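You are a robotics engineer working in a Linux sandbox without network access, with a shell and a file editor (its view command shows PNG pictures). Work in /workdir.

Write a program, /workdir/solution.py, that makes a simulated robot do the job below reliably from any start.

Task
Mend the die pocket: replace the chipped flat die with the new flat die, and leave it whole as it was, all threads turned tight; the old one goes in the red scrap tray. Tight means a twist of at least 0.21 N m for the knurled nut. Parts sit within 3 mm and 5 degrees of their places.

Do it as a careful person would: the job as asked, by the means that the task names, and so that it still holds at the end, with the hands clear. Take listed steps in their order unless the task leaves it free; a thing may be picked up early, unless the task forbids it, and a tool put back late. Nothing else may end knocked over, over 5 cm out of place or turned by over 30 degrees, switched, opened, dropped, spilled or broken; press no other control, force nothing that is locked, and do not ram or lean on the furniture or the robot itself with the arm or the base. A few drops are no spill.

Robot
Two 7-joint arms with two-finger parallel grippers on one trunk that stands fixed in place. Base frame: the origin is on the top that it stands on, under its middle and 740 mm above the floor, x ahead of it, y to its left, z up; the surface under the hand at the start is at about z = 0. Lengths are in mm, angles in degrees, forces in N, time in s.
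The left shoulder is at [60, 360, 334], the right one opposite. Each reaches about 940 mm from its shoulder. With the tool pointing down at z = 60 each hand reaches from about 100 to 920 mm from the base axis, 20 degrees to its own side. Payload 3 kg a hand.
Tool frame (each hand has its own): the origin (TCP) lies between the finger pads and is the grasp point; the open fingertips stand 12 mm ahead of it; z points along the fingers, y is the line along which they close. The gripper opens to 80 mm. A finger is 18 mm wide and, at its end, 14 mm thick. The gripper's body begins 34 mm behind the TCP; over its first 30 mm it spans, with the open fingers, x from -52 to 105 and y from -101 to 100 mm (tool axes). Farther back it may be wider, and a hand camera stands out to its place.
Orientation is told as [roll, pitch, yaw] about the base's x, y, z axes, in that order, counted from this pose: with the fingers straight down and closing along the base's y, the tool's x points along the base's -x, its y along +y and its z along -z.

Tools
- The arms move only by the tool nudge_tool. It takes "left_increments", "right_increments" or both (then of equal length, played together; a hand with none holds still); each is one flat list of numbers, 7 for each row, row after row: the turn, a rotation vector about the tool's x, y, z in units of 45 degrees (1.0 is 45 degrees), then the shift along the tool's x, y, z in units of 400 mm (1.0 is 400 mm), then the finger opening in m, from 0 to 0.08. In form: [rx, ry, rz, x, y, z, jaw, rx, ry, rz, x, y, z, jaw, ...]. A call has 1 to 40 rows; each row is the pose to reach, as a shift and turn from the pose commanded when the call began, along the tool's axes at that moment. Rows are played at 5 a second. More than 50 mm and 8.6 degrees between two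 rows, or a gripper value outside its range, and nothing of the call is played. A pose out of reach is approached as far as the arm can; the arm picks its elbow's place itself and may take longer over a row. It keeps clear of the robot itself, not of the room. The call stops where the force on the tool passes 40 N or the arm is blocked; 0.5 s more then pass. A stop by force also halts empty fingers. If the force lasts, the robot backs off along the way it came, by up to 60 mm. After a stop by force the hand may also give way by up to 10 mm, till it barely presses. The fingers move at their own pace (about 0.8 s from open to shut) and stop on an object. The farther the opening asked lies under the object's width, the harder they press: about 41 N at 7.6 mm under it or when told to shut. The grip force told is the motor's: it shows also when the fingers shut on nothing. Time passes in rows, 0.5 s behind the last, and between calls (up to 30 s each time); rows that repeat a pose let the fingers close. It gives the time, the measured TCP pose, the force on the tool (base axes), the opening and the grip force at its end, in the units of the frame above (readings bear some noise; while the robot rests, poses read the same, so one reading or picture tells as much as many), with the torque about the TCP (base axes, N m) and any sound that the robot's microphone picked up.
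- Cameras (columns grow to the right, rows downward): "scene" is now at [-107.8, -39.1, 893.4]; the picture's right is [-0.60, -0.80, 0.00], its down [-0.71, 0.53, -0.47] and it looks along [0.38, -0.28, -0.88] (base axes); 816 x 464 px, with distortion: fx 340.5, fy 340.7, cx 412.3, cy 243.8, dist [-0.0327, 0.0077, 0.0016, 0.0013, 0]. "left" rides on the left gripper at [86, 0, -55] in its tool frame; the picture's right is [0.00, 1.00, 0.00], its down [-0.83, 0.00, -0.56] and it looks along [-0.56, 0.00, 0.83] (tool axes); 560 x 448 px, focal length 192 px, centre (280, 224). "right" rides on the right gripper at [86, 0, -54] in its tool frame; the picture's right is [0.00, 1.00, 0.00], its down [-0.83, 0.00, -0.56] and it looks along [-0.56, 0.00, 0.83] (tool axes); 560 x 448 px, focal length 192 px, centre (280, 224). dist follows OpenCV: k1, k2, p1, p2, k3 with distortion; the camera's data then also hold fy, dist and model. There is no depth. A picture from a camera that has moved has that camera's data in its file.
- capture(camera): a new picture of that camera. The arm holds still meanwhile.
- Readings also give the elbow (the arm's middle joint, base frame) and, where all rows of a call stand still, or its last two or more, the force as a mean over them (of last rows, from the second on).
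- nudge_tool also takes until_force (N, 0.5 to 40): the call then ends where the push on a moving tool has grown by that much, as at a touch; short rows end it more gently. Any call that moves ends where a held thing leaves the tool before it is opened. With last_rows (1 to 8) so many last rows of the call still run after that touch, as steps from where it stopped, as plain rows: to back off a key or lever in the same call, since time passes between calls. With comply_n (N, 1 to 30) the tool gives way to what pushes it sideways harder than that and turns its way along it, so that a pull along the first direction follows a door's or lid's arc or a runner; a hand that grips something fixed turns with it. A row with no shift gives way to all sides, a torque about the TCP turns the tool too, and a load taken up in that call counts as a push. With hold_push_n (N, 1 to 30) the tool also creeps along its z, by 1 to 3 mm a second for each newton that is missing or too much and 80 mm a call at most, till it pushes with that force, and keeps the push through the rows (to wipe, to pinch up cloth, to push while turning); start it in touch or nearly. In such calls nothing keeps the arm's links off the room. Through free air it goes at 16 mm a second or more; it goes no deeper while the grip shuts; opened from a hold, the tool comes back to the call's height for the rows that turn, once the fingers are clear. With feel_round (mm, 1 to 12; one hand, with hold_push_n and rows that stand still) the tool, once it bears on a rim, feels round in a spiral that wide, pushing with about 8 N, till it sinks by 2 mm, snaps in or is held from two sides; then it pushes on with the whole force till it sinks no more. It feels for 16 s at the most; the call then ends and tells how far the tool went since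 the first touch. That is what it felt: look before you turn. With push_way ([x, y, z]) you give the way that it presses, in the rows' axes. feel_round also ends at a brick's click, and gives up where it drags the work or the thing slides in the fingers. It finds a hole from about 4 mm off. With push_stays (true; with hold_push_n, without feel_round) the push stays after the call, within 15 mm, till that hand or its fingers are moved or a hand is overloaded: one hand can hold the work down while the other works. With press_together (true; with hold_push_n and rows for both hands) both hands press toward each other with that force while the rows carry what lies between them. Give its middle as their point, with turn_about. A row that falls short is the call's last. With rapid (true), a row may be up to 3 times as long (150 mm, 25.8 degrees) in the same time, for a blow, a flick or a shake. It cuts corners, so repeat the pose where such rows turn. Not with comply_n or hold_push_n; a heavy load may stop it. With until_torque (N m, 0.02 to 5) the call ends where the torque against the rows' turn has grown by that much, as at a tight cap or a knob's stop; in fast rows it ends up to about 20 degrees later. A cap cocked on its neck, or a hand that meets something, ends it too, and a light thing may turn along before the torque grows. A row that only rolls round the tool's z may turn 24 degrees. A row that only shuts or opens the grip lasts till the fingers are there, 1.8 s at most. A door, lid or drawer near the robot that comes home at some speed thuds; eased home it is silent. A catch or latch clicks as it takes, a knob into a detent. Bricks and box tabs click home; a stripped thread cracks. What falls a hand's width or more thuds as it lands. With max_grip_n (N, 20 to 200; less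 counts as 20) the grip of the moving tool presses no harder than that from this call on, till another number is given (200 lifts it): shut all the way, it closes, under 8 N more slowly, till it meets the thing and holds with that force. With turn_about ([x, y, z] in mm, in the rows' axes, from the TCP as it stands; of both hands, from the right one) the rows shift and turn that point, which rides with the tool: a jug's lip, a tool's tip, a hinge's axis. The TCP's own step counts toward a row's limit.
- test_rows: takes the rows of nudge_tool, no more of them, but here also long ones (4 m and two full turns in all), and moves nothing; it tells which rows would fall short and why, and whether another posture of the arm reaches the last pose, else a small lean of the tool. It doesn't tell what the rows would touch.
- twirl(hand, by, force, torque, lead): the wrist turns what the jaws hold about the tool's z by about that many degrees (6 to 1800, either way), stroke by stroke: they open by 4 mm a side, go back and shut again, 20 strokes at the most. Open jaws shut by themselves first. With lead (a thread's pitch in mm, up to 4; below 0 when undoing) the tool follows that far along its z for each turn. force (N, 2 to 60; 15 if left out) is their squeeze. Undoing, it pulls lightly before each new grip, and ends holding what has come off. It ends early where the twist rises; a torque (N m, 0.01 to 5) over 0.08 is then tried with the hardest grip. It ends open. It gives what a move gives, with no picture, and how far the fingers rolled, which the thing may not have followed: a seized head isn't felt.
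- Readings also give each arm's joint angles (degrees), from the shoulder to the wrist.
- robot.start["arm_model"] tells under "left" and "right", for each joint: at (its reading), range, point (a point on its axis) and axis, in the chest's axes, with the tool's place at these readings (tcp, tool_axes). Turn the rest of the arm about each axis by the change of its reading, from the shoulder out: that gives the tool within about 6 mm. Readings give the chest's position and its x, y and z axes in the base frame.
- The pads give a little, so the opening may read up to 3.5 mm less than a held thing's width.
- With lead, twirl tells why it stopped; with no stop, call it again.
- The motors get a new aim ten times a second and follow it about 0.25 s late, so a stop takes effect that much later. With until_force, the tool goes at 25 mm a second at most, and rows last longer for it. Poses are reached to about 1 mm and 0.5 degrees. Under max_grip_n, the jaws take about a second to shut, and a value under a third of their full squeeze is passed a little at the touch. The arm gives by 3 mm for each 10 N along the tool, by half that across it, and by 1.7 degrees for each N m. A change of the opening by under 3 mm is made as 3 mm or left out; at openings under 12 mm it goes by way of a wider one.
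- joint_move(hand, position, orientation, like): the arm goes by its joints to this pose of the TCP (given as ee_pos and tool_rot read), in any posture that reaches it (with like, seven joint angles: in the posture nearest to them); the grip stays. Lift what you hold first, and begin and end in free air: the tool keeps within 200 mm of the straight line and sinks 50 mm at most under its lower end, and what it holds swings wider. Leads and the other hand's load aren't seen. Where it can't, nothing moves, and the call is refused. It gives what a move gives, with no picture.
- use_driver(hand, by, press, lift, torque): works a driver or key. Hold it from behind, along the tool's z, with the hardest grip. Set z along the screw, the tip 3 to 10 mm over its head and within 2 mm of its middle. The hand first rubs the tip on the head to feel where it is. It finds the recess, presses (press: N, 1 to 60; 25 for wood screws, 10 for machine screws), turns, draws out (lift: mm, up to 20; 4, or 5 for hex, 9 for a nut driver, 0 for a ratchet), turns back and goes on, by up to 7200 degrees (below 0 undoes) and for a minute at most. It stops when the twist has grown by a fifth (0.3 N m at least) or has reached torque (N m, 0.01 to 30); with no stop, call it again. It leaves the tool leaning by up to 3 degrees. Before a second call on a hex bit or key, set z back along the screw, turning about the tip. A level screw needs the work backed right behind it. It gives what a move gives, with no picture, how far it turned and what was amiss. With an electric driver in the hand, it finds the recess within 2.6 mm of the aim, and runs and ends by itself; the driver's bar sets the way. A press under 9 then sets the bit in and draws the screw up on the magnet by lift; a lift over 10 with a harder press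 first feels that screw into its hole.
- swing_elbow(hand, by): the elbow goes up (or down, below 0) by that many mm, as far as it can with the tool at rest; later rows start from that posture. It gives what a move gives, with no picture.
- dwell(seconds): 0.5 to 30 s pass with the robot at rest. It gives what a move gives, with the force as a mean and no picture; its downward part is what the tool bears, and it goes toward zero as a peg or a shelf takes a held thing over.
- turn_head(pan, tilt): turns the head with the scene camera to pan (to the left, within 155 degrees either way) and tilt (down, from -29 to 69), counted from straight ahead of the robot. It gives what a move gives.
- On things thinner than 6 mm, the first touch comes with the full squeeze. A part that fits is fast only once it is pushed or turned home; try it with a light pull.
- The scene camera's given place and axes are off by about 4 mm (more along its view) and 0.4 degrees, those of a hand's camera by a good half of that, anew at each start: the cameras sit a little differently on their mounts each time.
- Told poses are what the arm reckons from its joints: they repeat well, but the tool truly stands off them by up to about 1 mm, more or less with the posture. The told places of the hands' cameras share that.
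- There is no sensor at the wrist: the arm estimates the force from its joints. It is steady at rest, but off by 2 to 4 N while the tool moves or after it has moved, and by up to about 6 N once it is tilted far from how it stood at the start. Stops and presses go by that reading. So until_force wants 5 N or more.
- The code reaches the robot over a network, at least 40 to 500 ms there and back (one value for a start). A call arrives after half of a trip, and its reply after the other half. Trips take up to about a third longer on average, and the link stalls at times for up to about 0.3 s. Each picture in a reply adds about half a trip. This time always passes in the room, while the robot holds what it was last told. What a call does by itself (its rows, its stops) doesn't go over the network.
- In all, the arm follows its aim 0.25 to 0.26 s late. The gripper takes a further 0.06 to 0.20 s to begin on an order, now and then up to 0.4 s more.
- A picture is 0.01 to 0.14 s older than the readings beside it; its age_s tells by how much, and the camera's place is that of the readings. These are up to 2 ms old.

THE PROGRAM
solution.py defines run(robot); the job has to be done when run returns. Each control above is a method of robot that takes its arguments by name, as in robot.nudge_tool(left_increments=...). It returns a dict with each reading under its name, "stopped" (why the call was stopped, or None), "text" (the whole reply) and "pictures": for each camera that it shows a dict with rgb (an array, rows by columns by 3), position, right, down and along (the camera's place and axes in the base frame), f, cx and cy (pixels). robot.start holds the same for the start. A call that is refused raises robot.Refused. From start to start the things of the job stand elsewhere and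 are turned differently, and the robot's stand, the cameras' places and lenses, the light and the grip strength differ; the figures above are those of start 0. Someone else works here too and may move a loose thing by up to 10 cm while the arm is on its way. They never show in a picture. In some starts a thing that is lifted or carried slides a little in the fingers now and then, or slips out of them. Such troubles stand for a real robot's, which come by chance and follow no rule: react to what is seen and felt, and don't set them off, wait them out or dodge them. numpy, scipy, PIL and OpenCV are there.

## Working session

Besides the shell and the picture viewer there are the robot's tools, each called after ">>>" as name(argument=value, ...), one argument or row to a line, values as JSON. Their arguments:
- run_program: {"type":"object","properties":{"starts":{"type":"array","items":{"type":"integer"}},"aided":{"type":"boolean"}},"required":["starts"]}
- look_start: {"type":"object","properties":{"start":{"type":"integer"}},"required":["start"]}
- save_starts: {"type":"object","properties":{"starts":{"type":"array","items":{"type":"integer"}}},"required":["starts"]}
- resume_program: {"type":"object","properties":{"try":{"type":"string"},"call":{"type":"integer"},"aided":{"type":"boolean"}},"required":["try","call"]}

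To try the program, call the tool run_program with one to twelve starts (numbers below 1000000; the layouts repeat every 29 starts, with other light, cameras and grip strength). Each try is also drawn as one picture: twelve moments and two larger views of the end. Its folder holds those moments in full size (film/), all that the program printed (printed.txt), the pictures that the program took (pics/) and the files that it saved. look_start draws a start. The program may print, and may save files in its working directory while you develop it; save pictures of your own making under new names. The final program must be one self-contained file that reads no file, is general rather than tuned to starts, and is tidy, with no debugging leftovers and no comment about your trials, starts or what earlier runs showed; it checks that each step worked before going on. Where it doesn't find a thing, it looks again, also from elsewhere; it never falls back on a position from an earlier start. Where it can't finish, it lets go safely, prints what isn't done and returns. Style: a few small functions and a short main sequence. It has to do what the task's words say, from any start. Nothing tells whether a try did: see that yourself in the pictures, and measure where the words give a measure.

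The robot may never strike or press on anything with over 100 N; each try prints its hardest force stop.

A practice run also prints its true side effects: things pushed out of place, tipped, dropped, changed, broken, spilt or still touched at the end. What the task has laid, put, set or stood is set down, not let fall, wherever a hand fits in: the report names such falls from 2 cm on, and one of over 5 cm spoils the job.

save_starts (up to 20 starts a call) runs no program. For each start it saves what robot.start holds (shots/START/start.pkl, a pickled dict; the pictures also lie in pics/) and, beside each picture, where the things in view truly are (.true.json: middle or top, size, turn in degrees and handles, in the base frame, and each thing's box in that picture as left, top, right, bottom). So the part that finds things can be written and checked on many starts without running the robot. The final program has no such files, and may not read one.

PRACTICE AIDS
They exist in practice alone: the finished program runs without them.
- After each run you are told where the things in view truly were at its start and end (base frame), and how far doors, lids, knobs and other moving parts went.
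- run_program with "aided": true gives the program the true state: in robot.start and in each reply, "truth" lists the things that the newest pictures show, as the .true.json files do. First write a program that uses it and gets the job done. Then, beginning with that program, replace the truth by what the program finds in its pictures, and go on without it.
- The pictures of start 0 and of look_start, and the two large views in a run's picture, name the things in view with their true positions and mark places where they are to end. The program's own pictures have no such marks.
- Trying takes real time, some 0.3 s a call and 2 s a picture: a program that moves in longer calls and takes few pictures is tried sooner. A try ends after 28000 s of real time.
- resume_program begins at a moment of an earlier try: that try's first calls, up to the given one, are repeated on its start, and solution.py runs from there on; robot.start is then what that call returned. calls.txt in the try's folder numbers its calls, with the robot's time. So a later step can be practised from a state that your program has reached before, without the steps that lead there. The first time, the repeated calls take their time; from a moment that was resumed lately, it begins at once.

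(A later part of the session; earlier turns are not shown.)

```bash
cd /workdir; cat runs/013*/printed.txt | cut -c1-900; ls runs/013*/pics
```

```text
GO [ 694.3 -360.   380. ] {} -> clock: 1.4 | ee_pos: [693.5, -360.5, 380.6] | tool_rot: [0.0, -0.1, 0.0] | wrist_force: [-0.8, 1.6, -1.6] | moment: [-0.25, -0.21, 0.06] | finger_gap: 80.0 | grasp_force: 0.1 | joint angles: [-0.9, 13.5, 1.0, 93.7, -0.2, 72.8, 0.1] | right joints allow a turn about the tool's z of: [120.0, -210.0]
GO [ 400 -700  400] {} -> clock: 4.5 | ee_pos: [400.1, -699.7, 399.6] | tool_rot: [0.2, 0.0, -45.2] | wrist_force: [-0.7, 0.5, -1.5] | moment: [-0.02, -0.11, -0.01] | finger_gap: 80.0 | grasp_force: 0.0 | joint angles: [-22.7, -15.0, -20.4, 123.9, -5.3, 70.2, 4.6] | right joints allow a turn about the tool's z of: [120.0, -250.0]
GO [  60 -860  420] {} -> clock: 7.5 | ee_pos: [60.8, -861.3, 422.4] | tool_rot: [-0.1, -0.1, -90.0] | wrist_force: [-0.6, 1.5, 0.1] | moment: [-0.06, -0.06, 0.0] | finger_gap: 80.0 | grasp_force: 0.0 | joint angles: [-43.8, -14.9, -41.6, 117.3, -10.4, 74.2, 8.3] | right joints allow a turn about the tool's z of: [110.0, -250.0]
GO [540.8  97.7 380. ] {} -> clock: 8.6 | ee_pos: [540.7, 97.6, 379.8] | tool_rot: [0.0, -0.1, 0.0] | wrist_force: [-1.2, 0.0, -0.1] | moment: [-0.01, -0.03, -0.17] | finger_gap: 80.0 | grasp_force: 0.1 | joint angles: [23.6, -1.9, 4.9, 113.6, 0.1, 68.2, 28.5] | left joints allow a turn about the tool's z of: [230.0, -90.0]
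GO [400 700 400] {} -> clock: 13.2 | ee_pos: [400.7, 699.9, 400.5] | tool_rot: [0.2, 0.0, 45.1] | wrist_force: [-1.1, 0.5, 1.4] | moment: [-0.21, -0.18, -0.07] | finger_gap: 80.0 | grasp_force: 0.0 | joint angles: [-8.1, -16.9, -33.2, 123.6, -9.9, 70.9, 8.2] | left joints allow a turn about the tool's z of: [250.0, -110.0]
GO [ 60 860 420] {} -> clock: 16.7 | ee_pos: [60.0, 860.6, 419.2] | tool_rot: [0.1, 0.2, 89.8] | wrist_force: [-0.6, 0.0, 1.7] | moment: [-0.03, -0.1, 0.07] | finger_gap: 80.0 | grasp_force: 0.1 | joint angles: [-27.6, -20.3, -54.9, 117.2, -17.1, 75.7, 13.4] | left joints allow a turn about the tool's z of: [250.0, -110.0]
clock: 18.1
left_ee_pos: [60.1, 860.5, 419.3]
left_tool_rot: [0.1, 0.2, 89.7]
left_wrist_force: [-0.5, 0.0, 1.9]
left_moment: [-0.03, -0.09, 0.07]
left_finger_gap: 80.0
left_grasp_force: 0.1
left_joint angles: [-27.6, -20.3, -54.9, 117.2, -17.1, 75.7, 13.4]
left_elbow: [-28.9, 389.8, 647.1]
right_ee_pos: [61.4, -861.2, 422.4]
right_tool_rot: [-0.2, -0.1, -89.9]
right_wrist_force: [0.5, 2.0, 0.5]
right_moment: [-0.2, -0.06, 0.07]
right_finger_gap: 80.0
right_grasp_force: 0.1
right_joint angles: [-43.8, -15.0, -41.6, 117.3, -10.5, 74.2, 8.4]
right_elbow: [6.2, -384.0, 655.0]
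chest position: [-0.0, -0.2, 334.1]
chest axes: [[1.0, 0.0, 0.0], [0.0, 1.0, 0.0], [0.0, 0.0, 1.0]]
head pan, tilt: [-0.1, 66.1] dict_keys([])
GO [400 700 400] {} -> clock: 21.8 | ee_pos: [398.8, 701.8, 400.6] | tool_rot: [-0.2, -0.3, 45.0] | wrist_force: [-0.4, 0.3, -0.5] | moment: [-0.08, -0.24, -0.08] | finger_gap: 80.0 | grasp_force: 0.1 | joint angles: [-7.3, -17.3, -34.4, 123.8, -10.1, 70.6, 8.0] | left joints allow a turn about the tool's z of: [250.0, -110.0]
GO [500 300 380] {} -> clock: 24.7 | ee_pos: [501.0, 299.1, 379.8] | tool_rot: [-0.1, 0.3, -19.9] | wrist_force: [-1.7, 1.2, -0.1] | moment: [-0.3, 0.08, -0.15] | finger_gap: 80.0 | grasp_force: 0.1 | joint angles: [20.0, -19.9, -11.0, 132.2, -3.9, 67.7, -8.7] | left joints allow a turn about the tool's z of: [250.0, -130.0]
GO [300   0 300] {} -> clock: 28.2 | ee_pos: [302.0, 1.0, 299.4] | tool_rot: [0.1, -0.1, -89.8] | wrist_force: [-0.7, 1.3, 1.0] | moment: [-0.19, -0.06, 0.06] | finger_gap: 80.0 | grasp_force: 0.0 | joint angles: [47.5, -17.8, 8.3, 142.8, 3.0, 54.7, -36.1] | left joints allow a turn about the tool's z of: [180.0, -160.0]
GO [250   0 300] {} -> clock: 31.3 | ee_pos: [249.0, -0.1, 299.9] | tool_rot: [-0.1, 0.2, 179.5] | wrist_force: [1.5, 1.2, 0.6] | moment: [-0.11, 0.26, -0.12] | finger_gap: 80.0 | grasp_force: 0.0 | joint angles: [64.5, -22.4, -2.0, 147.0, -1.2, 55.3, -117.3] | left joints allow a turn about the tool's z of: [140.0, -280.0]
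GO [200 -50 150] {} -> clock: 33.2 | ee_pos: [200.2, -50.4, 150.4] | tool_rot: [0.0, 0.1, -179.7] | wrist_force: [-1.5, 0.2, 0.9] | moment: [-0.17, -0.1, -0.15] | finger_gap: 80.0 | grasp_force: 0.1 | joint angles: [67.3, 0.2, 3.8, 150.1, -0.1, 29.7, -108.4] | left joints allow a turn about the tool's z of: [100.0, -220.0]
GO [ 200 -200  150] {} -> clock: 35.4 | ee_pos: [200.3, -199.9, 150.1] | tool_rot: [-0.6, 0.0, -134.6] | wrist_force: [0.2, 2.2, 0.1] | moment: [-0.14, 0.05, 0.09] | finger_gap: 80.0 | grasp_force: 0.2 | joint angles: [75.7, 19.8, 0.2, 121.1, 0.4, 39.7, -59.0] | left joints allow a turn about the tool's z of: [190.0, -190.0]
GO [ 250 -200  100] {} -> clock: 37.6 | ee_pos: [248.8, -201.6, 99.9] | tool_rot: [0.3, -0.1, -135.4] | wrist_force: [0.1, 1.4, 0.7] | moment: [-0.28, 0.08, -0.01] | finger_gap: 80.0 | grasp_force: 0.1 | joint angles: [71.7, 27.3, -0.2, 118.3, 0.1, 34.1, -64.0] | left joints allow a turn about the tool's z of: [180.0, -190.0]
GO [ 250 -100  100] {} -> clock: 39.7 | ee_pos: [250.1, -99.2, 99.7] | tool_rot: [0.1, -0.2, -109.8] | wrist_force: [-0.5, 0.3, -0.1] | moment: [-0.12, -0.17, -0.13] | finger_gap: 80.0 | grasp_force: 0.0 | joint angles: [72.4, 15.9, -4.5, 138.1, 2.9, 25.8, -44.4] | left joints allow a turn about the tool's z of: [210.0, -200.0]
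{'stopped': None, 'text': 'left hand would fall short: row 1, 2 (row 1: the arm would meet the other arm; short by 89.0 mm and 35.0 degrees; no clear posture reaches the last pose from here)', 'left hand would fall short': 'row 1, 2 (row 1: the arm would meet the other arm; short by 89.0 mm and 35.0 degrees; no clear posture reaches the last pose from here)', 'truth': [{'name': 'die pocket', 'centre': [181.0, -90.0, 37.0], 'size': [150.0, 92.0, 74.0], 'yaw': -121.0, 'tilt': 0, 'foot_top_z': [0.0, 74.0]}, {'name': 'flat die', 'centre': [65.0, -240.0, 17.0], 'size': [90.0, 20.0, 34.0], 'yaw': -20.0, 'tilt': 0, 'foot_top_z': [0.0, 34.0]}, {'name': 'die clamp', 'centre': [212.0, -70.0, 56.0], 'size': [26.0, 50.0, 12.0], 'yaw': -121.0, 'tilt': 0, 'foot_top_z': [50.0, 62.0]}, {'name': 'die clamp', 'centre': [178.0, -127.0, 56.0], 'size': [26.0, 50.0, 12.0], 'yaw': -121.0, 'tilt': 0, 'foot_top_
{'stopped': None, 'text': 'every row is in reach', 'every row is in reach': '', 'truth': [{'name': 'die pocket', 'centre': [181.0, -90.0, 37.0], 'size': [150.0, 92.0, 74.0], 'yaw': -121.0, 'tilt': 0, 'foot_top_z': [0.0, 74.0]}, {'name': 'flat die', 'centre': [65.0, -240.0, 17.0], 'size': [90.0, 20.0, 34.0], 'yaw': -20.0, 'tilt': 0, 'foot_top_z': [0.0, 34.0]}, {'name': 'die clamp', 'centre': [212.0, -70.0, 56.0], 'size': [26.0, 50.0, 12.0], 'yaw': -121.0, 'tilt': 0, 'foot_top_z': [50.0, 62.0]}, {'name': 'die clamp', 'centre': [178.0, -127.0, 56.0], 'size': [26.0, 50.0, 12.0], 'yaw': -121.0, 'tilt': 0, 'foot_top_z': [50.0, 62.0]}, {'name': 'knurled nut', 'centre': [211.0, -70.0, 70.0], 'size': [28.0, 28.0, 16.0], 'yaw': -121.0, 'tilt': 0, 'foot_top_z': [62.0, 78.0]}, {'name': 'knurled nut', 'centre': [178.0, -127.0, 70.0], 'size': [28.0, 28.0, 16.0], 'yaw': -121.0, 'tilt': 0, 'foot_top_z':
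base 0
    (0, -180, "left hand would fall short: row 12, 13, 14, 15, 16, 17, 18, 19, 20, 21, 22 (row 12: the arm would meet the robot's body; short by 7.0 mm and 0.0 degrees; no clear posture", 0.3)
    (45, -135, "left hand would fall short: row 11, 12, 13, 14, 15, 16, 17, 18, 19, 20, 21, 22 (row 11: the arm would meet the robot's body; short by 10.0 mm and 0.0 degrees; no clear po", 0.3)
    (90, -90, "left hand would fall short: row 7, 8, 9, 10, 11, 12, 13, 14, 15, 16, 17, 18, 19, 20, 21, 22 (row 7: the arm would meet the robot's body; short by 9.0 mm and 0.0 degrees; ", 0.3)
    (135, -45, "left hand would fall short: row 11, 12, 13, 14, 15, 16, 17, 18, 19, 20, 21, 22 (row 11: the arm would meet the robot's body; short by 9.0 mm and 0.0 degrees; no clear pos", 0.3)
    (180, 0, "left hand would fall short: row 6, 7, 8, 9, 10, 11, 12, 13, 14, 15, 16, 17, 18, 19, 20, 21, 22 (row 6: the arm would meet the robot's body; short by 8.0 mm and 0.0 degree", 0.3)
base 30
    (0, -150, 'left hand would fall short: row 11, 12, 13, 14, 15, 16, 17, 18, 19, 20, 21, 22 (row 11: the arm would meet the other arm; short by 5.0 mm and 0.0 degrees; no clear postur', 0.3)
    (45, -105, 'left hand would fall short: row 11, 12, 13, 14, 15, 16, 17, 18, 19, 20, 21, 22 (row 11: the arm would meet the other arm; short by 10.0 mm and 0.0 degrees; no clear postu', 0.3)
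    (90, -60, "left hand would fall short: row 7, 8, 9, 10, 11, 12, 13, 14, 15, 16, 17, 18, 19, 20, 21, 22 (row 7: the arm would meet the robot's body; short by 9.0 mm and 0.0 degrees; ", 0.3)
    (135, -15, 'left hand would fall short: row 11, 12, 13, 14, 15, 16, 17, 18, 19, 20, 21, 22 (row 11: the arm would meet the other arm; short by 9.0 mm and 0.0 degrees; no clear postur', 0.3)
    (180, 30, "left hand would fall short: row 6, 7, 8, 9, 10, 11, 12, 13, 14, 15, 16, 17, 18, 19, 20, 21, 22 (row 6: the arm would meet the robot's body; short by 5.0 mm and 0.0 degree", 0.4)
base 60
    (0, -120, 'left hand would fall short: row 11, 12, 13, 14, 15, 16, 17, 18, 19, 20, 21, 22 (row 11: the arm would meet the other arm; short by 5.0 mm and 0.0 degrees; no clear postur', 0.2)
    (45, -75, 'left hand would fall short: row 11, 12, 13, 14, 15, 16, 17, 18, 19, 20, 21, 22 (row 11: the arm would meet the other arm; short by 8.0 mm and 0.0 degrees; no clear postur', 0.2)
    (90, -30, "left hand would fall short: row 7, 8, 9, 10, 11, 12, 13, 14, 15, 16, 17, 18, 19, 20, 21, 22 (row 7: the arm would meet the robot's body; short by 9.0 mm and 0.0 degrees; ", 0.3)
    (135, 15, 'left hand would fall short: row 11, 12, 13, 14, 15, 16, 17, 18, 19, 20, 21, 22 (row 11: the arm would meet the other arm; short by 10.0 mm and 0.0 degrees; no clear postu', 0.4)
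    (180, 60, "left hand would fall short: row 6, 7, 8, 9, 10, 11, 12, 13, 14, 15, 16, 17, 18, 19, 20, 21, 22 (row 6: the arm would meet the robot's body; short by 5.0 mm and 0.0 degree", 0.8)
base 90
    (0, -90, "left hand would fall short: row 12, 13, 14, 15, 16, 17, 18, 19, 20, 21, 22 (row 12: the arm would meet the robot's body; short by 5.0 mm and 0.0 degrees; no clear posture", 0.2)
    (45, -45, "left hand would fall short: row 1, 2, 3, 4, 5, 6, 7, 8, 9, 10, 11, 12, 13, 14, 15, 16, 17, 18, 19, 20, 21, 22 (row 1: the arm would meet the robot's body; short by 33.0 m", 0.3)
    (90, 0, "left hand would fall short: row 1, 2, 3, 4, 5, 6, 7, 8, 9, 10, 11, 12, 13, 14, 15, 16, 17, 18, 19, 20, 21, 22 (row 1: the arm would meet the robot's body; short by 5.0 mm", 0.4)
    (135, 45, "left hand would fall short: row 1, 2, 3, 4, 5, 6, 7, 8, 9, 10, 11, 12, 13, 14, 15, 16, 17, 18, 19, 20, 21, 22 (row 1: the arm would meet the robot's body; short by 39.0 m", 0.5)
    (180, -270, "left hand would fall short: row 7, 8, 9, 10, 11, 12, 13, 14, 15, 16, 17, 18, 19, 20, 21, 22 (row 7: the arm would meet the robot's body; short by 12.0 mm and 0.0 degrees;", 0.4)
base 110
    (0, -70, "left hand would fall short: row 1, 2, 3, 4, 5, 6, 7, 8, 9, 10, 11, 12, 13, 14, 15, 16, 17, 18, 19, 20, 21, 22 (row 1: the arm would meet the robot's body; short by 83.0 m", 0.3)
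    (45, -25, "left hand would fall short: row 1, 2, 3, 4, 5, 6, 7, 8, 9, 10, 11, 12, 13, 14, 15, 16, 17, 18, 19, 20, 21, 22 (row 1: the arm would meet the robot's body; short by 96.0 m", 0.3)
    (90, 20, "left hand would fall short: row 1, 2, 3, 4, 5, 6, 7, 8, 9, 10, 11, 12, 13, 14, 15, 16, 17, 18, 19, 20, 21, 22 (row 1: the arm would meet the robot's body; short by 72.0 m", 0.4)
    (135, 65, "left hand would fall short: row 1, 2, 3, 4, 5, 6, 7, 8, 9, 10, 11, 12, 13, 14, 15, 16, 17, 18, 19, 20, 21, 22 (row 1: the arm would meet the robot's body; short by 104.0 ", 0.5)
    (180, -250, "left hand would fall short: row 1, 2, 3, 4, 5, 6, 7, 8, 9, 10, 11, 12, 13, 14, 15, 16, 17, 18, 19, 20, 21, 22 (row 1: the arm would meet the robot's body; short by 45.0 m", 0.4)
mast -75
    (0, -255, "left hand would fall short: row 1, 2, 3, 4, 5, 6, 7, 8, 9, 10, 11, 12, 13, 14, 15, 16, 17, 18, 19, 20, 21, 22 (row 1: the arm would meet the robot's body; short by 117.0 ", 0.5)
    (45, 60, "left hand would fall short: row 1, 2, 3, 4, 5, 6, 7, 8, 9, 10, 11, 12, 13, 14, 15, 16, 17, 18, 19, 20, 21, 22 (row 1: the arm would meet the robot's body; short by 122.0 ", 0.7)
    (90, 15, "left hand would fall short: row 1, 2, 3, 4, 5, 6, 7, 8, 9, 10, 11, 12, 13, 14, 15, 16, 17, 18, 19, 20, 21, 22 (row 1: the arm would meet the robot's body; short by 117.0 ", 0.6)
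    (135, -30, 'left hand would fall short: row 1, 2, 3, 4, 5, 6, 7, 8, 9, 10, 11, 19, 20, 21, 22 (row 1: the arm would meet the other arm; short by 94.0 mm and 31.0 degrees; no clear po', 0.3)
    (180, -75, 'left hand would fall short: row 1, 2, 3, 4, 5, 6, 8, 14, 15, 16, 17, 18, 19, 20, 21, 22 (row 1: the arm would meet the other arm; short by 88.0 mm and 12.0 degrees; no cl', 0.3)
mast -45
    (0, -225, "left hand would fall short: row 19, 20, 21, 22 (row 19: the arm would meet the robot's body; short by 6.0 mm and 0.0 degrees; no clear posture reaches the last pose from ", 0.4)
    (45, -270, "left hand would fall short: row 19, 20, 21, 22 (row 19: the arm would meet the robot's body; short by 11.0 mm and 0.0 degrees; no clear posture reaches the last pose from", 0.4)
    (90, 45, "left hand would fall short: row 11, 12, 13, 14, 15, 16, 17, 18, 19, 20, 21, 22 (row 11: the arm would meet the robot's body; short by 6.0 mm and 0.0 degrees; no clear pos", 0.4)
    (135, 0, "left hand would fall short: row 19, 20, 21, 22 (row 19: the arm would meet the robot's body; short by 10.0 mm and 0.0 degrees; no clear posture reaches the last pose from", 0.3)
    (180, -45, "left hand would fall short: row 14, 15, 16, 17, 18, 19, 20, 21, 22 (row 14: the arm would meet the robot's body; short by 10.0 mm and 0.0 degrees; no clear posture reache", 0.3)
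mast 0
    (0, -180, "left hand would fall short: row 19, 20, 21, 22 (row 19: the arm would meet the robot's body; short by 6.0 mm and 0.0 degrees; no clear posture reaches the last pose from ", 0.3)
    (45, -225, "left hand would fall short: row 19, 20, 21, 22 (row 19: the arm would meet the robot's body; short by 10.0 mm and 0.0 degrees; no clear posture reaches the last pose from", 0.4)
    (90, -270, "left hand would fall short: row 14, 15, 16, 17, 18, 19, 20, 21, 22 (row 14: the arm would meet the robot's body; short by 4.0 mm and 0.0 degrees; no clear posture reaches", 0.4)
    (135, 45, "left hand would fall short: row 17, 18, 19, 20, 21, 22 (row 17: the arm would meet the robot's body; short by 8.0 mm and 0.0 degrees; no clear posture reaches the last po", 0.4)
    (180, 0, "left hand would fall short: row 14, 15, 16, 17, 18, 19, 20, 21, 22 (row 14: the arm would meet the robot's body; short by 10.0 mm and 0.0 degrees; no clear posture reache", 0.4)
mast 45
    (0, -135, "left hand would fall short: row 19, 20, 21, 22 (row 19: the arm would meet the robot's body; short by 5.0 mm and 0.0 degrees; no clear posture reaches the last pose from ", 0.3)
    (45, -180, "left hand would fall short: row 19, 20, 21, 22 (row 19: the arm would meet the robot's body; short by 10.0 mm and 0.0 degrees; no clear posture reaches the last pose from", 0.6)
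    (90, -225, "left hand would fall short: row 14, 15, 16, 17, 18, 19, 20, 21, 22 (row 14: the arm would meet the robot's body; short by 4.0 mm and 0.0 degrees; no clear posture reaches", 0.3)
    (135, -270, "left hand would fall short: row 19, 20, 21, 22 (row 19: the arm would meet the robot's body; short by 10.0 mm and 0.0 degrees; no clear posture reaches the last pose from", 0.4)
    (180, 45, "left hand would fall short: row 14, 15, 16, 17, 18, 19, 20, 21, 22 (row 14: the arm would meet the robot's body; short by 10.0 mm and 0.0 degrees; no clear posture reache", 0.5)
000_left.json
000_left.png
000_right.json
000_right.png
000_scene.json
000_scene.png
010_scene.json
010_scene.png
017_left.json
017_left.png
019_left.json
019_left.png
021_left.json
021_left.png
024_left.json
024_left.png
```

```bash
cd /workdir && ls . dev runs && cat dev/lib.py && cat dev/sheet.py && cat dev/short.sh && cat solution.py
```

```text
.:
dev
pics
runs
shots
solution.py
start0

dev:
__pycache__
lib.py
m0.png
m1.png
sheet.py
short.sh

runs:
003_start2
004_start2
005_start2
006_start2
007_start2
008_start2
009_start2
010_start2
011_start2
012_start2
013_start28
import numpy as np, pickle, os, sys, time
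from scipy.spatial.transform import Rotation as Rot
R0 = np.diag([-1., 1., -1.])
def down(yaw): return Rot.from_euler('z', yaw, degrees=True).as_matrix() @ R0
def brief(r, hand):
    keep = [l for l in r['text'].split('\n') if not l.startswith(('chest', 'head', 'left_' if hand == 'right' else 'right_', hand+'_elbow'))]
    return ' | '.join(l.replace(hand+'_', '') for l in keep)
class Arm:
    shots = []
    def __init__(s, robot, hand):
        s.robot, s.hand = robot, hand
        s.take(robot.start)
        s.jaw = robot.start[hand+'_finger_gap']
        if robot.start[hand+'_grasp_force'] > 5: s.jaw = 0
    def take(s, r):
        s.r = r
        s.p = np.array(r[s.hand+'_ee_pos'], float)
        s.R = Rot.from_euler('xyz', r[s.hand+'_tool_rot'], degrees=True).as_matrix() @ R0
        return r
    def go(s, p=None, R=None, jaw=None, step=40., turn=8., hold=0, quiet=False, **kw):
        R = s.R if R is None else R
        p = s.p if p is None else p
        if jaw is not None: s.jaw = jaw
        d = s.R.T @ (np.array(p, float) - s.p)
        w = Rot.from_matrix(s.R.T @ R).as_rotvec(degrees=True)
        n = int(max(1, np.ceil(np.linalg.norm(d)/step), np.ceil(np.linalg.norm(w)/turn)))
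        rows = [[*(w*t/45), *(d*t/400), s.jaw/1000] for t in list(np.arange(1, n+1)/n) + [1]*hold]
        r = s.take(s.robot.nudge_tool(**{s.hand+'_increments': [float(v) for r in rows for v in r]}, **kw))
        if not quiet: print('GO', np.round(p, 1), kw, '->', brief(r, s.hand))
        return r
    def call(s, name, **kw):
        r = s.take(getattr(s.robot, name)(hand=s.hand, **kw))
        print(name.upper(), kw, '->', brief(r, s.hand))
        return r
    def snap(s, tag='', show=()):
        r = s.robot.capture(camera=s.hand)
        Arm.shots.append(dict(pic=r['pictures'][s.hand], p=s.p, R=s.R, truth=r.get('truth'), tag=tag, gap=s.r[s.hand+'_finger_gap'], hand=s.hand))
        pickle.dump(Arm.shots, open('shots.pkl', 'wb'))
        for t in r.get('truth', []):
            if any(k in t['name'] for k in show): print('   ', tag, t['name'], t.get('centre'), t['yaw'], t.get('tilt'))
        return r
def things(r, name): return [t for t in r['truth'] if t['name'] == name]
def rows(A, rs, **kw):
    t = time.time()
    r = A.take(A.robot.nudge_tool(**{A.hand+'_increments': [float(v) for q in rs for v in q]}, **kw))
    A.jaw = rs[-1][6]*1000
    print('ROWS', len(rs), kw, 'wall %.1f' % (time.time()-t), '->', brief(r, A.hand))
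    return r
def strokes(A, span, n, rise, grip=20, wide=36, last_open=False):
    """from the shut start yaw: turn by span, open, back, shut; n times"""
    k = int(np.ceil(abs(span)/24)); rs = []; z = 0
    for i in range(n):
        rs += [[0, 0, span*(j+1)/k/45, 0, 0, z/400, grip/1000] for j in range(k)]
        z -= rise
        rs += [[0, 0, span/45, 0, 0, z/400, grip/1000], [0, 0, span/45, 0, 0, z/400, wide/1000]]
        rs += [[0, 0, span*(k-j-1)/k/45, 0, 0, z/400, wide/1000] for j in range(k)]
        rs += [[0, 0, 0, 0, 0, z/400, wide/1000], [0, 0, 0, 0, 0, z/400, grip/1000]]
    return rows(A, rs)
import pickle,sys,numpy as np,cv2
def sheet(ims, cols, out):
    while len(ims)%cols: ims.append(np.zeros_like(ims[0]))
    m=np.vstack([np.hstack(ims[i:i+cols]) for i in range(0,len(ims),cols)])
    cv2.imwrite(out,m[...,::-1])
if __name__=='__main__':
    S=pickle.load(open(sys.argv[1]+'/shots.pkl','rb'))
    if len(sys.argv)==2:
        for i,s in enumerate(S): print(i,s.get('tag'),end='; ')
        sys.exit()
    idx=[int(i) for i in sys.argv[2].split(',')]
    x0,y0,x1,y1=[int(i) for i in sys.argv[3].split(',')]
    z=float(sys.argv[4]); ims=[]
    for i in idx:
        im=cv2.resize(S[i]['pic']['rgb'][y0:y1,x0:x1],None,fx=z,fy=z,interpolation=cv2.INTER_CUBIC)
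        cv2.putText(im,f"{i} {S[i].get('tag')}",(5,20),0,.6,(255,255,0),2); ims.append(im)
    sheet(ims,int(sys.argv[5]),sys.argv[6] if len(sys.argv)>6 else 'dev/m0.png')
#!/bin/bash
cat $1/printed.txt | sed 's/| joint angles: \[[^]]*\]//; s/| [a-z]* joints allow a turn[^]]*\]//; s/| tool_rot/| rot/; s/wrist_force/F/; s/finger_gap/gap/; s/grasp_force/grip/; s/clock: /t/; s/ee_pos: //; s/mean force/Fm/; s/; the commanded pose now lies.*//' | cut -c1-${2:-280}
import sys; sys.path.insert(0, '/workdir/dev')
from lib import *
def test(A, way):
    rs = []; w = np.zeros(3)
    y0 = A.yaw
    for p, yaw in way:
        R = down(yaw)
        rs += [0, 0, -(yaw-y0)/45, *(A.R.T@(np.array(p)-A.p)/400), 0.045]
    t = time.time()
    r = A.robot.test_rows(**{A.hand+'_increments': [float(v) for v in rs]})
    return r, time.time()-t
def run(robot):
    L, A = Arm(robot, 'left'), Arm(robot, 'right')
    A.go([*A.p[:2], 380]); A.go([400, -700, 400], down(-45)); r = A.go([60, -860, 420], down(-90))
    L.take(r)
    L.go([*L.p[:2], 380]); L.go([400, 700, 400], down(45)); L.go([60, 860, 420], down(90))
    r = robot.turn_head(pan=0, tilt=66)
    print(r['text'], r['pictures'].keys())
    r = robot.capture(camera='scene')
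    L.go([400, 700, 400], down(45)); L.go([500, 300, 380], down(-20));
    L.go([300, 0, 300], down(-90)); L.go([250, 0, 300], down(-180)); L.snap('mast')
    L.go([200, -50, 150], down(-180)); L.snap('mast')
    L.go([200, -200, 150], down(-135)); L.snap('base')
    L.go([250, -200, 100], down(-135)); L.snap('base')
    L.go([250, -100, 100], down(-110)); L.yaw = -110
    r, t = test(L, [([65, -240, 100], -20), ([65, -240, 30], -20)]); print(r, t)
    r, t = test(L, [([250, -200, 100], -20), ([250, -200, 30], -20)]); print(r, t)
    for name, c in (('base', np.array([60, -360])), ('mast', np.array([0, 0]))):
        for az in ((0, 30, 60, 90, 110) if name == 'base' else (-75, -45, 0, 45)):
            u = np.array([np.cos(np.radians(az)), np.sin(np.radians(az))])
            out = []
            for rel in (0, 45, 90, 135, 180):
                yaw = az+180-rel if name == 'mast' else az+180+rel
                yaw = (yaw+290) % 360-290
                way = [([*(c+u*260), 30], yaw)] + [([*(c+u*d), 30], yaw) for d in range(250, 40, -10)]
                r, t = test(L, way)
                out.append((rel, yaw, r['text'][:170], round(t, 1)))
            print(name, az); [print('   ', o) for o in out]
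```

View /workdir/start0/pics/000_scene.png

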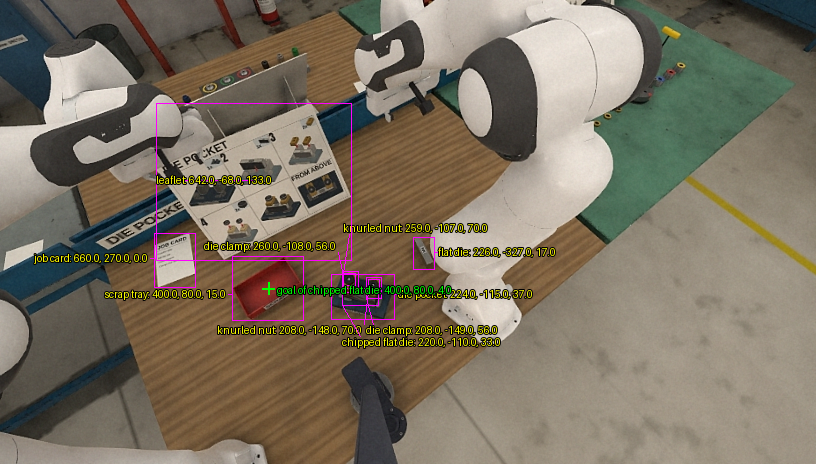

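View /workdir/runs/013_start28/pics/010_scene.png

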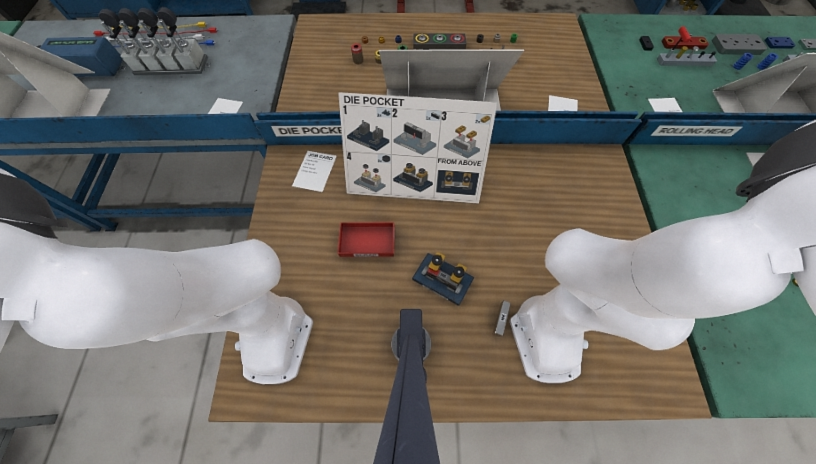

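```bash
cd /workdir && ls runs/013_start28/pics runs/013_start28 && python -c "
import cv2,numpy as np,glob
fs=sorted(glob.glob('runs/013_start28/pics/*_left.png'))
print(fs)
ims=[cv2.imread(f) for f in fs[-4:]]
cv2.imwrite('dev/m0.png',np.vstack([np.hstack(ims[:2]),np.hstack(ims[2:])]))
"; cat shots/28/pics/000_scene.true.json | head -150
```

```text
runs/013_start28:
calls.txt
film
film.png
pics
printed.txt
shots.pkl
solution.py

runs/013_start28/pics:
000_left.json
000_left.png
000_right.json
000_right.png
000_scene.json
000_scene.png
010_scene.json
010_scene.png
017_left.json
017_left.png
019_left.json
019_left.png
021_left.json
021_left.png
024_left.json
024_left.png
['runs/013_start28/pics/000_left.png', 'runs/013_start28/pics/017_left.png', 'runs/013_start28/pics/019_left.png', 'runs/013_start28/pics/021_left.png', 'runs/013_start28/pics/024_left.png']
{"time_s": 0.0, "things": [{"name": "die pocket", "centre": [181.0, -90.0, 37.0], "size": [150.0, 92.0, 74.0], "yaw": -121.0, "tilt": 0, "foot_top_z": [0.0, 74.0], "box": [370, 249, 429, 290]}, {"name": "flat die", "centre": [65.0, -240.0, 17.0], "size": [90.0, 20.0, 34.0], "yaw": -20.0, "tilt": 0, "foot_top_z": [0.0, 34.0], "box": [460, 271, 471, 305]}, {"name": "die clamp", "centre": [212.0, -70.0, 56.0], "size": [26.0, 50.0, 12.0], "yaw": -121.0, "tilt": 0, "foot_top_z": [50.0, 62.0], "box": [382, 246, 395, 265]}, {"name": "die clamp", "centre": [178.0, -127.0, 56.0], "size": [26.0, 50.0, 12.0], "yaw": -121.0, "tilt": 0, "foot_top_z": [50.0, 62.0], "box": [407, 250, 419, 270]}, {"name": "knurled nut", "centre": [211.0, -70.0, 70.0], "size": [28.0, 28.0, 16.0], "yaw": -121.0, "tilt": 0, "foot_top_z": [62.0, 78.0], "box": [383, 248, 394, 259]}, {"name": "knurled nut", "centre": [178.0, -127.0, 70.0], "size": [28.0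, 28.0, 16.0], "yaw": -121.0, "tilt": 0, "foot_top_z": [62.0, 78.0], "box": [407, 253, 419, 263]}, {"name": "chipped flat die", "centre": [175.0, -87.0, 33.0], "size": [90.0, 20.0, 34.0], "yaw": -121.0, "tilt": 0, "foot_top_z": [16.0, 50.0], "box": [382, 262, 416, 276]}, {"name": "red scrap tray", "top": [300.0, 130.0, 4.0], "size": [148.0, 88.0], "yaw": -90.0}, {"name": "leaflet", "centre": [543.0, -13.0, 133.0], "size": [420.0, 193.0, 265.0], "yaw": -95.0, "tilt": 0, "foot_top_z": [0.0, 265.0], "box": [235, 86, 412, 218]}, {"name": "leaflet", "centre": [841.0, -120.0, 133.0], "size": [420.0, 193.0, 265.0], "yaw": 90.0, "tilt": 0, "foot_top_z": [0.0, 265.0], "box": [287, 33, 405, 107]}, {"name": "job card", "centre": [820.0, -560.0, 0.0], "size": [105.0, 148.0, 1.0], "yaw": 77.0, "tilt": 0, "foot_top_z": [0.0, 1.0], "box": [445, 64, 474, 82]}, {"name": "job card", "centre": [560.0, 320.0, 0.0], "size": [105.0, 148.0, 1.0], "yaw": -103.0, "tilt": 0, "foot_top_z": [0.0, 1.0], "box": [219, 183, 256, 227]}, {"name": "scrap tray", "centre": [300.0, 130.0, 15.0], "size": [160.0, 100.0, 30.0], "yaw": -90.0, "tilt": 0, "foot_top_z": [0.0, 30.0], "box": [281, 230, 347, 282]}]}
```

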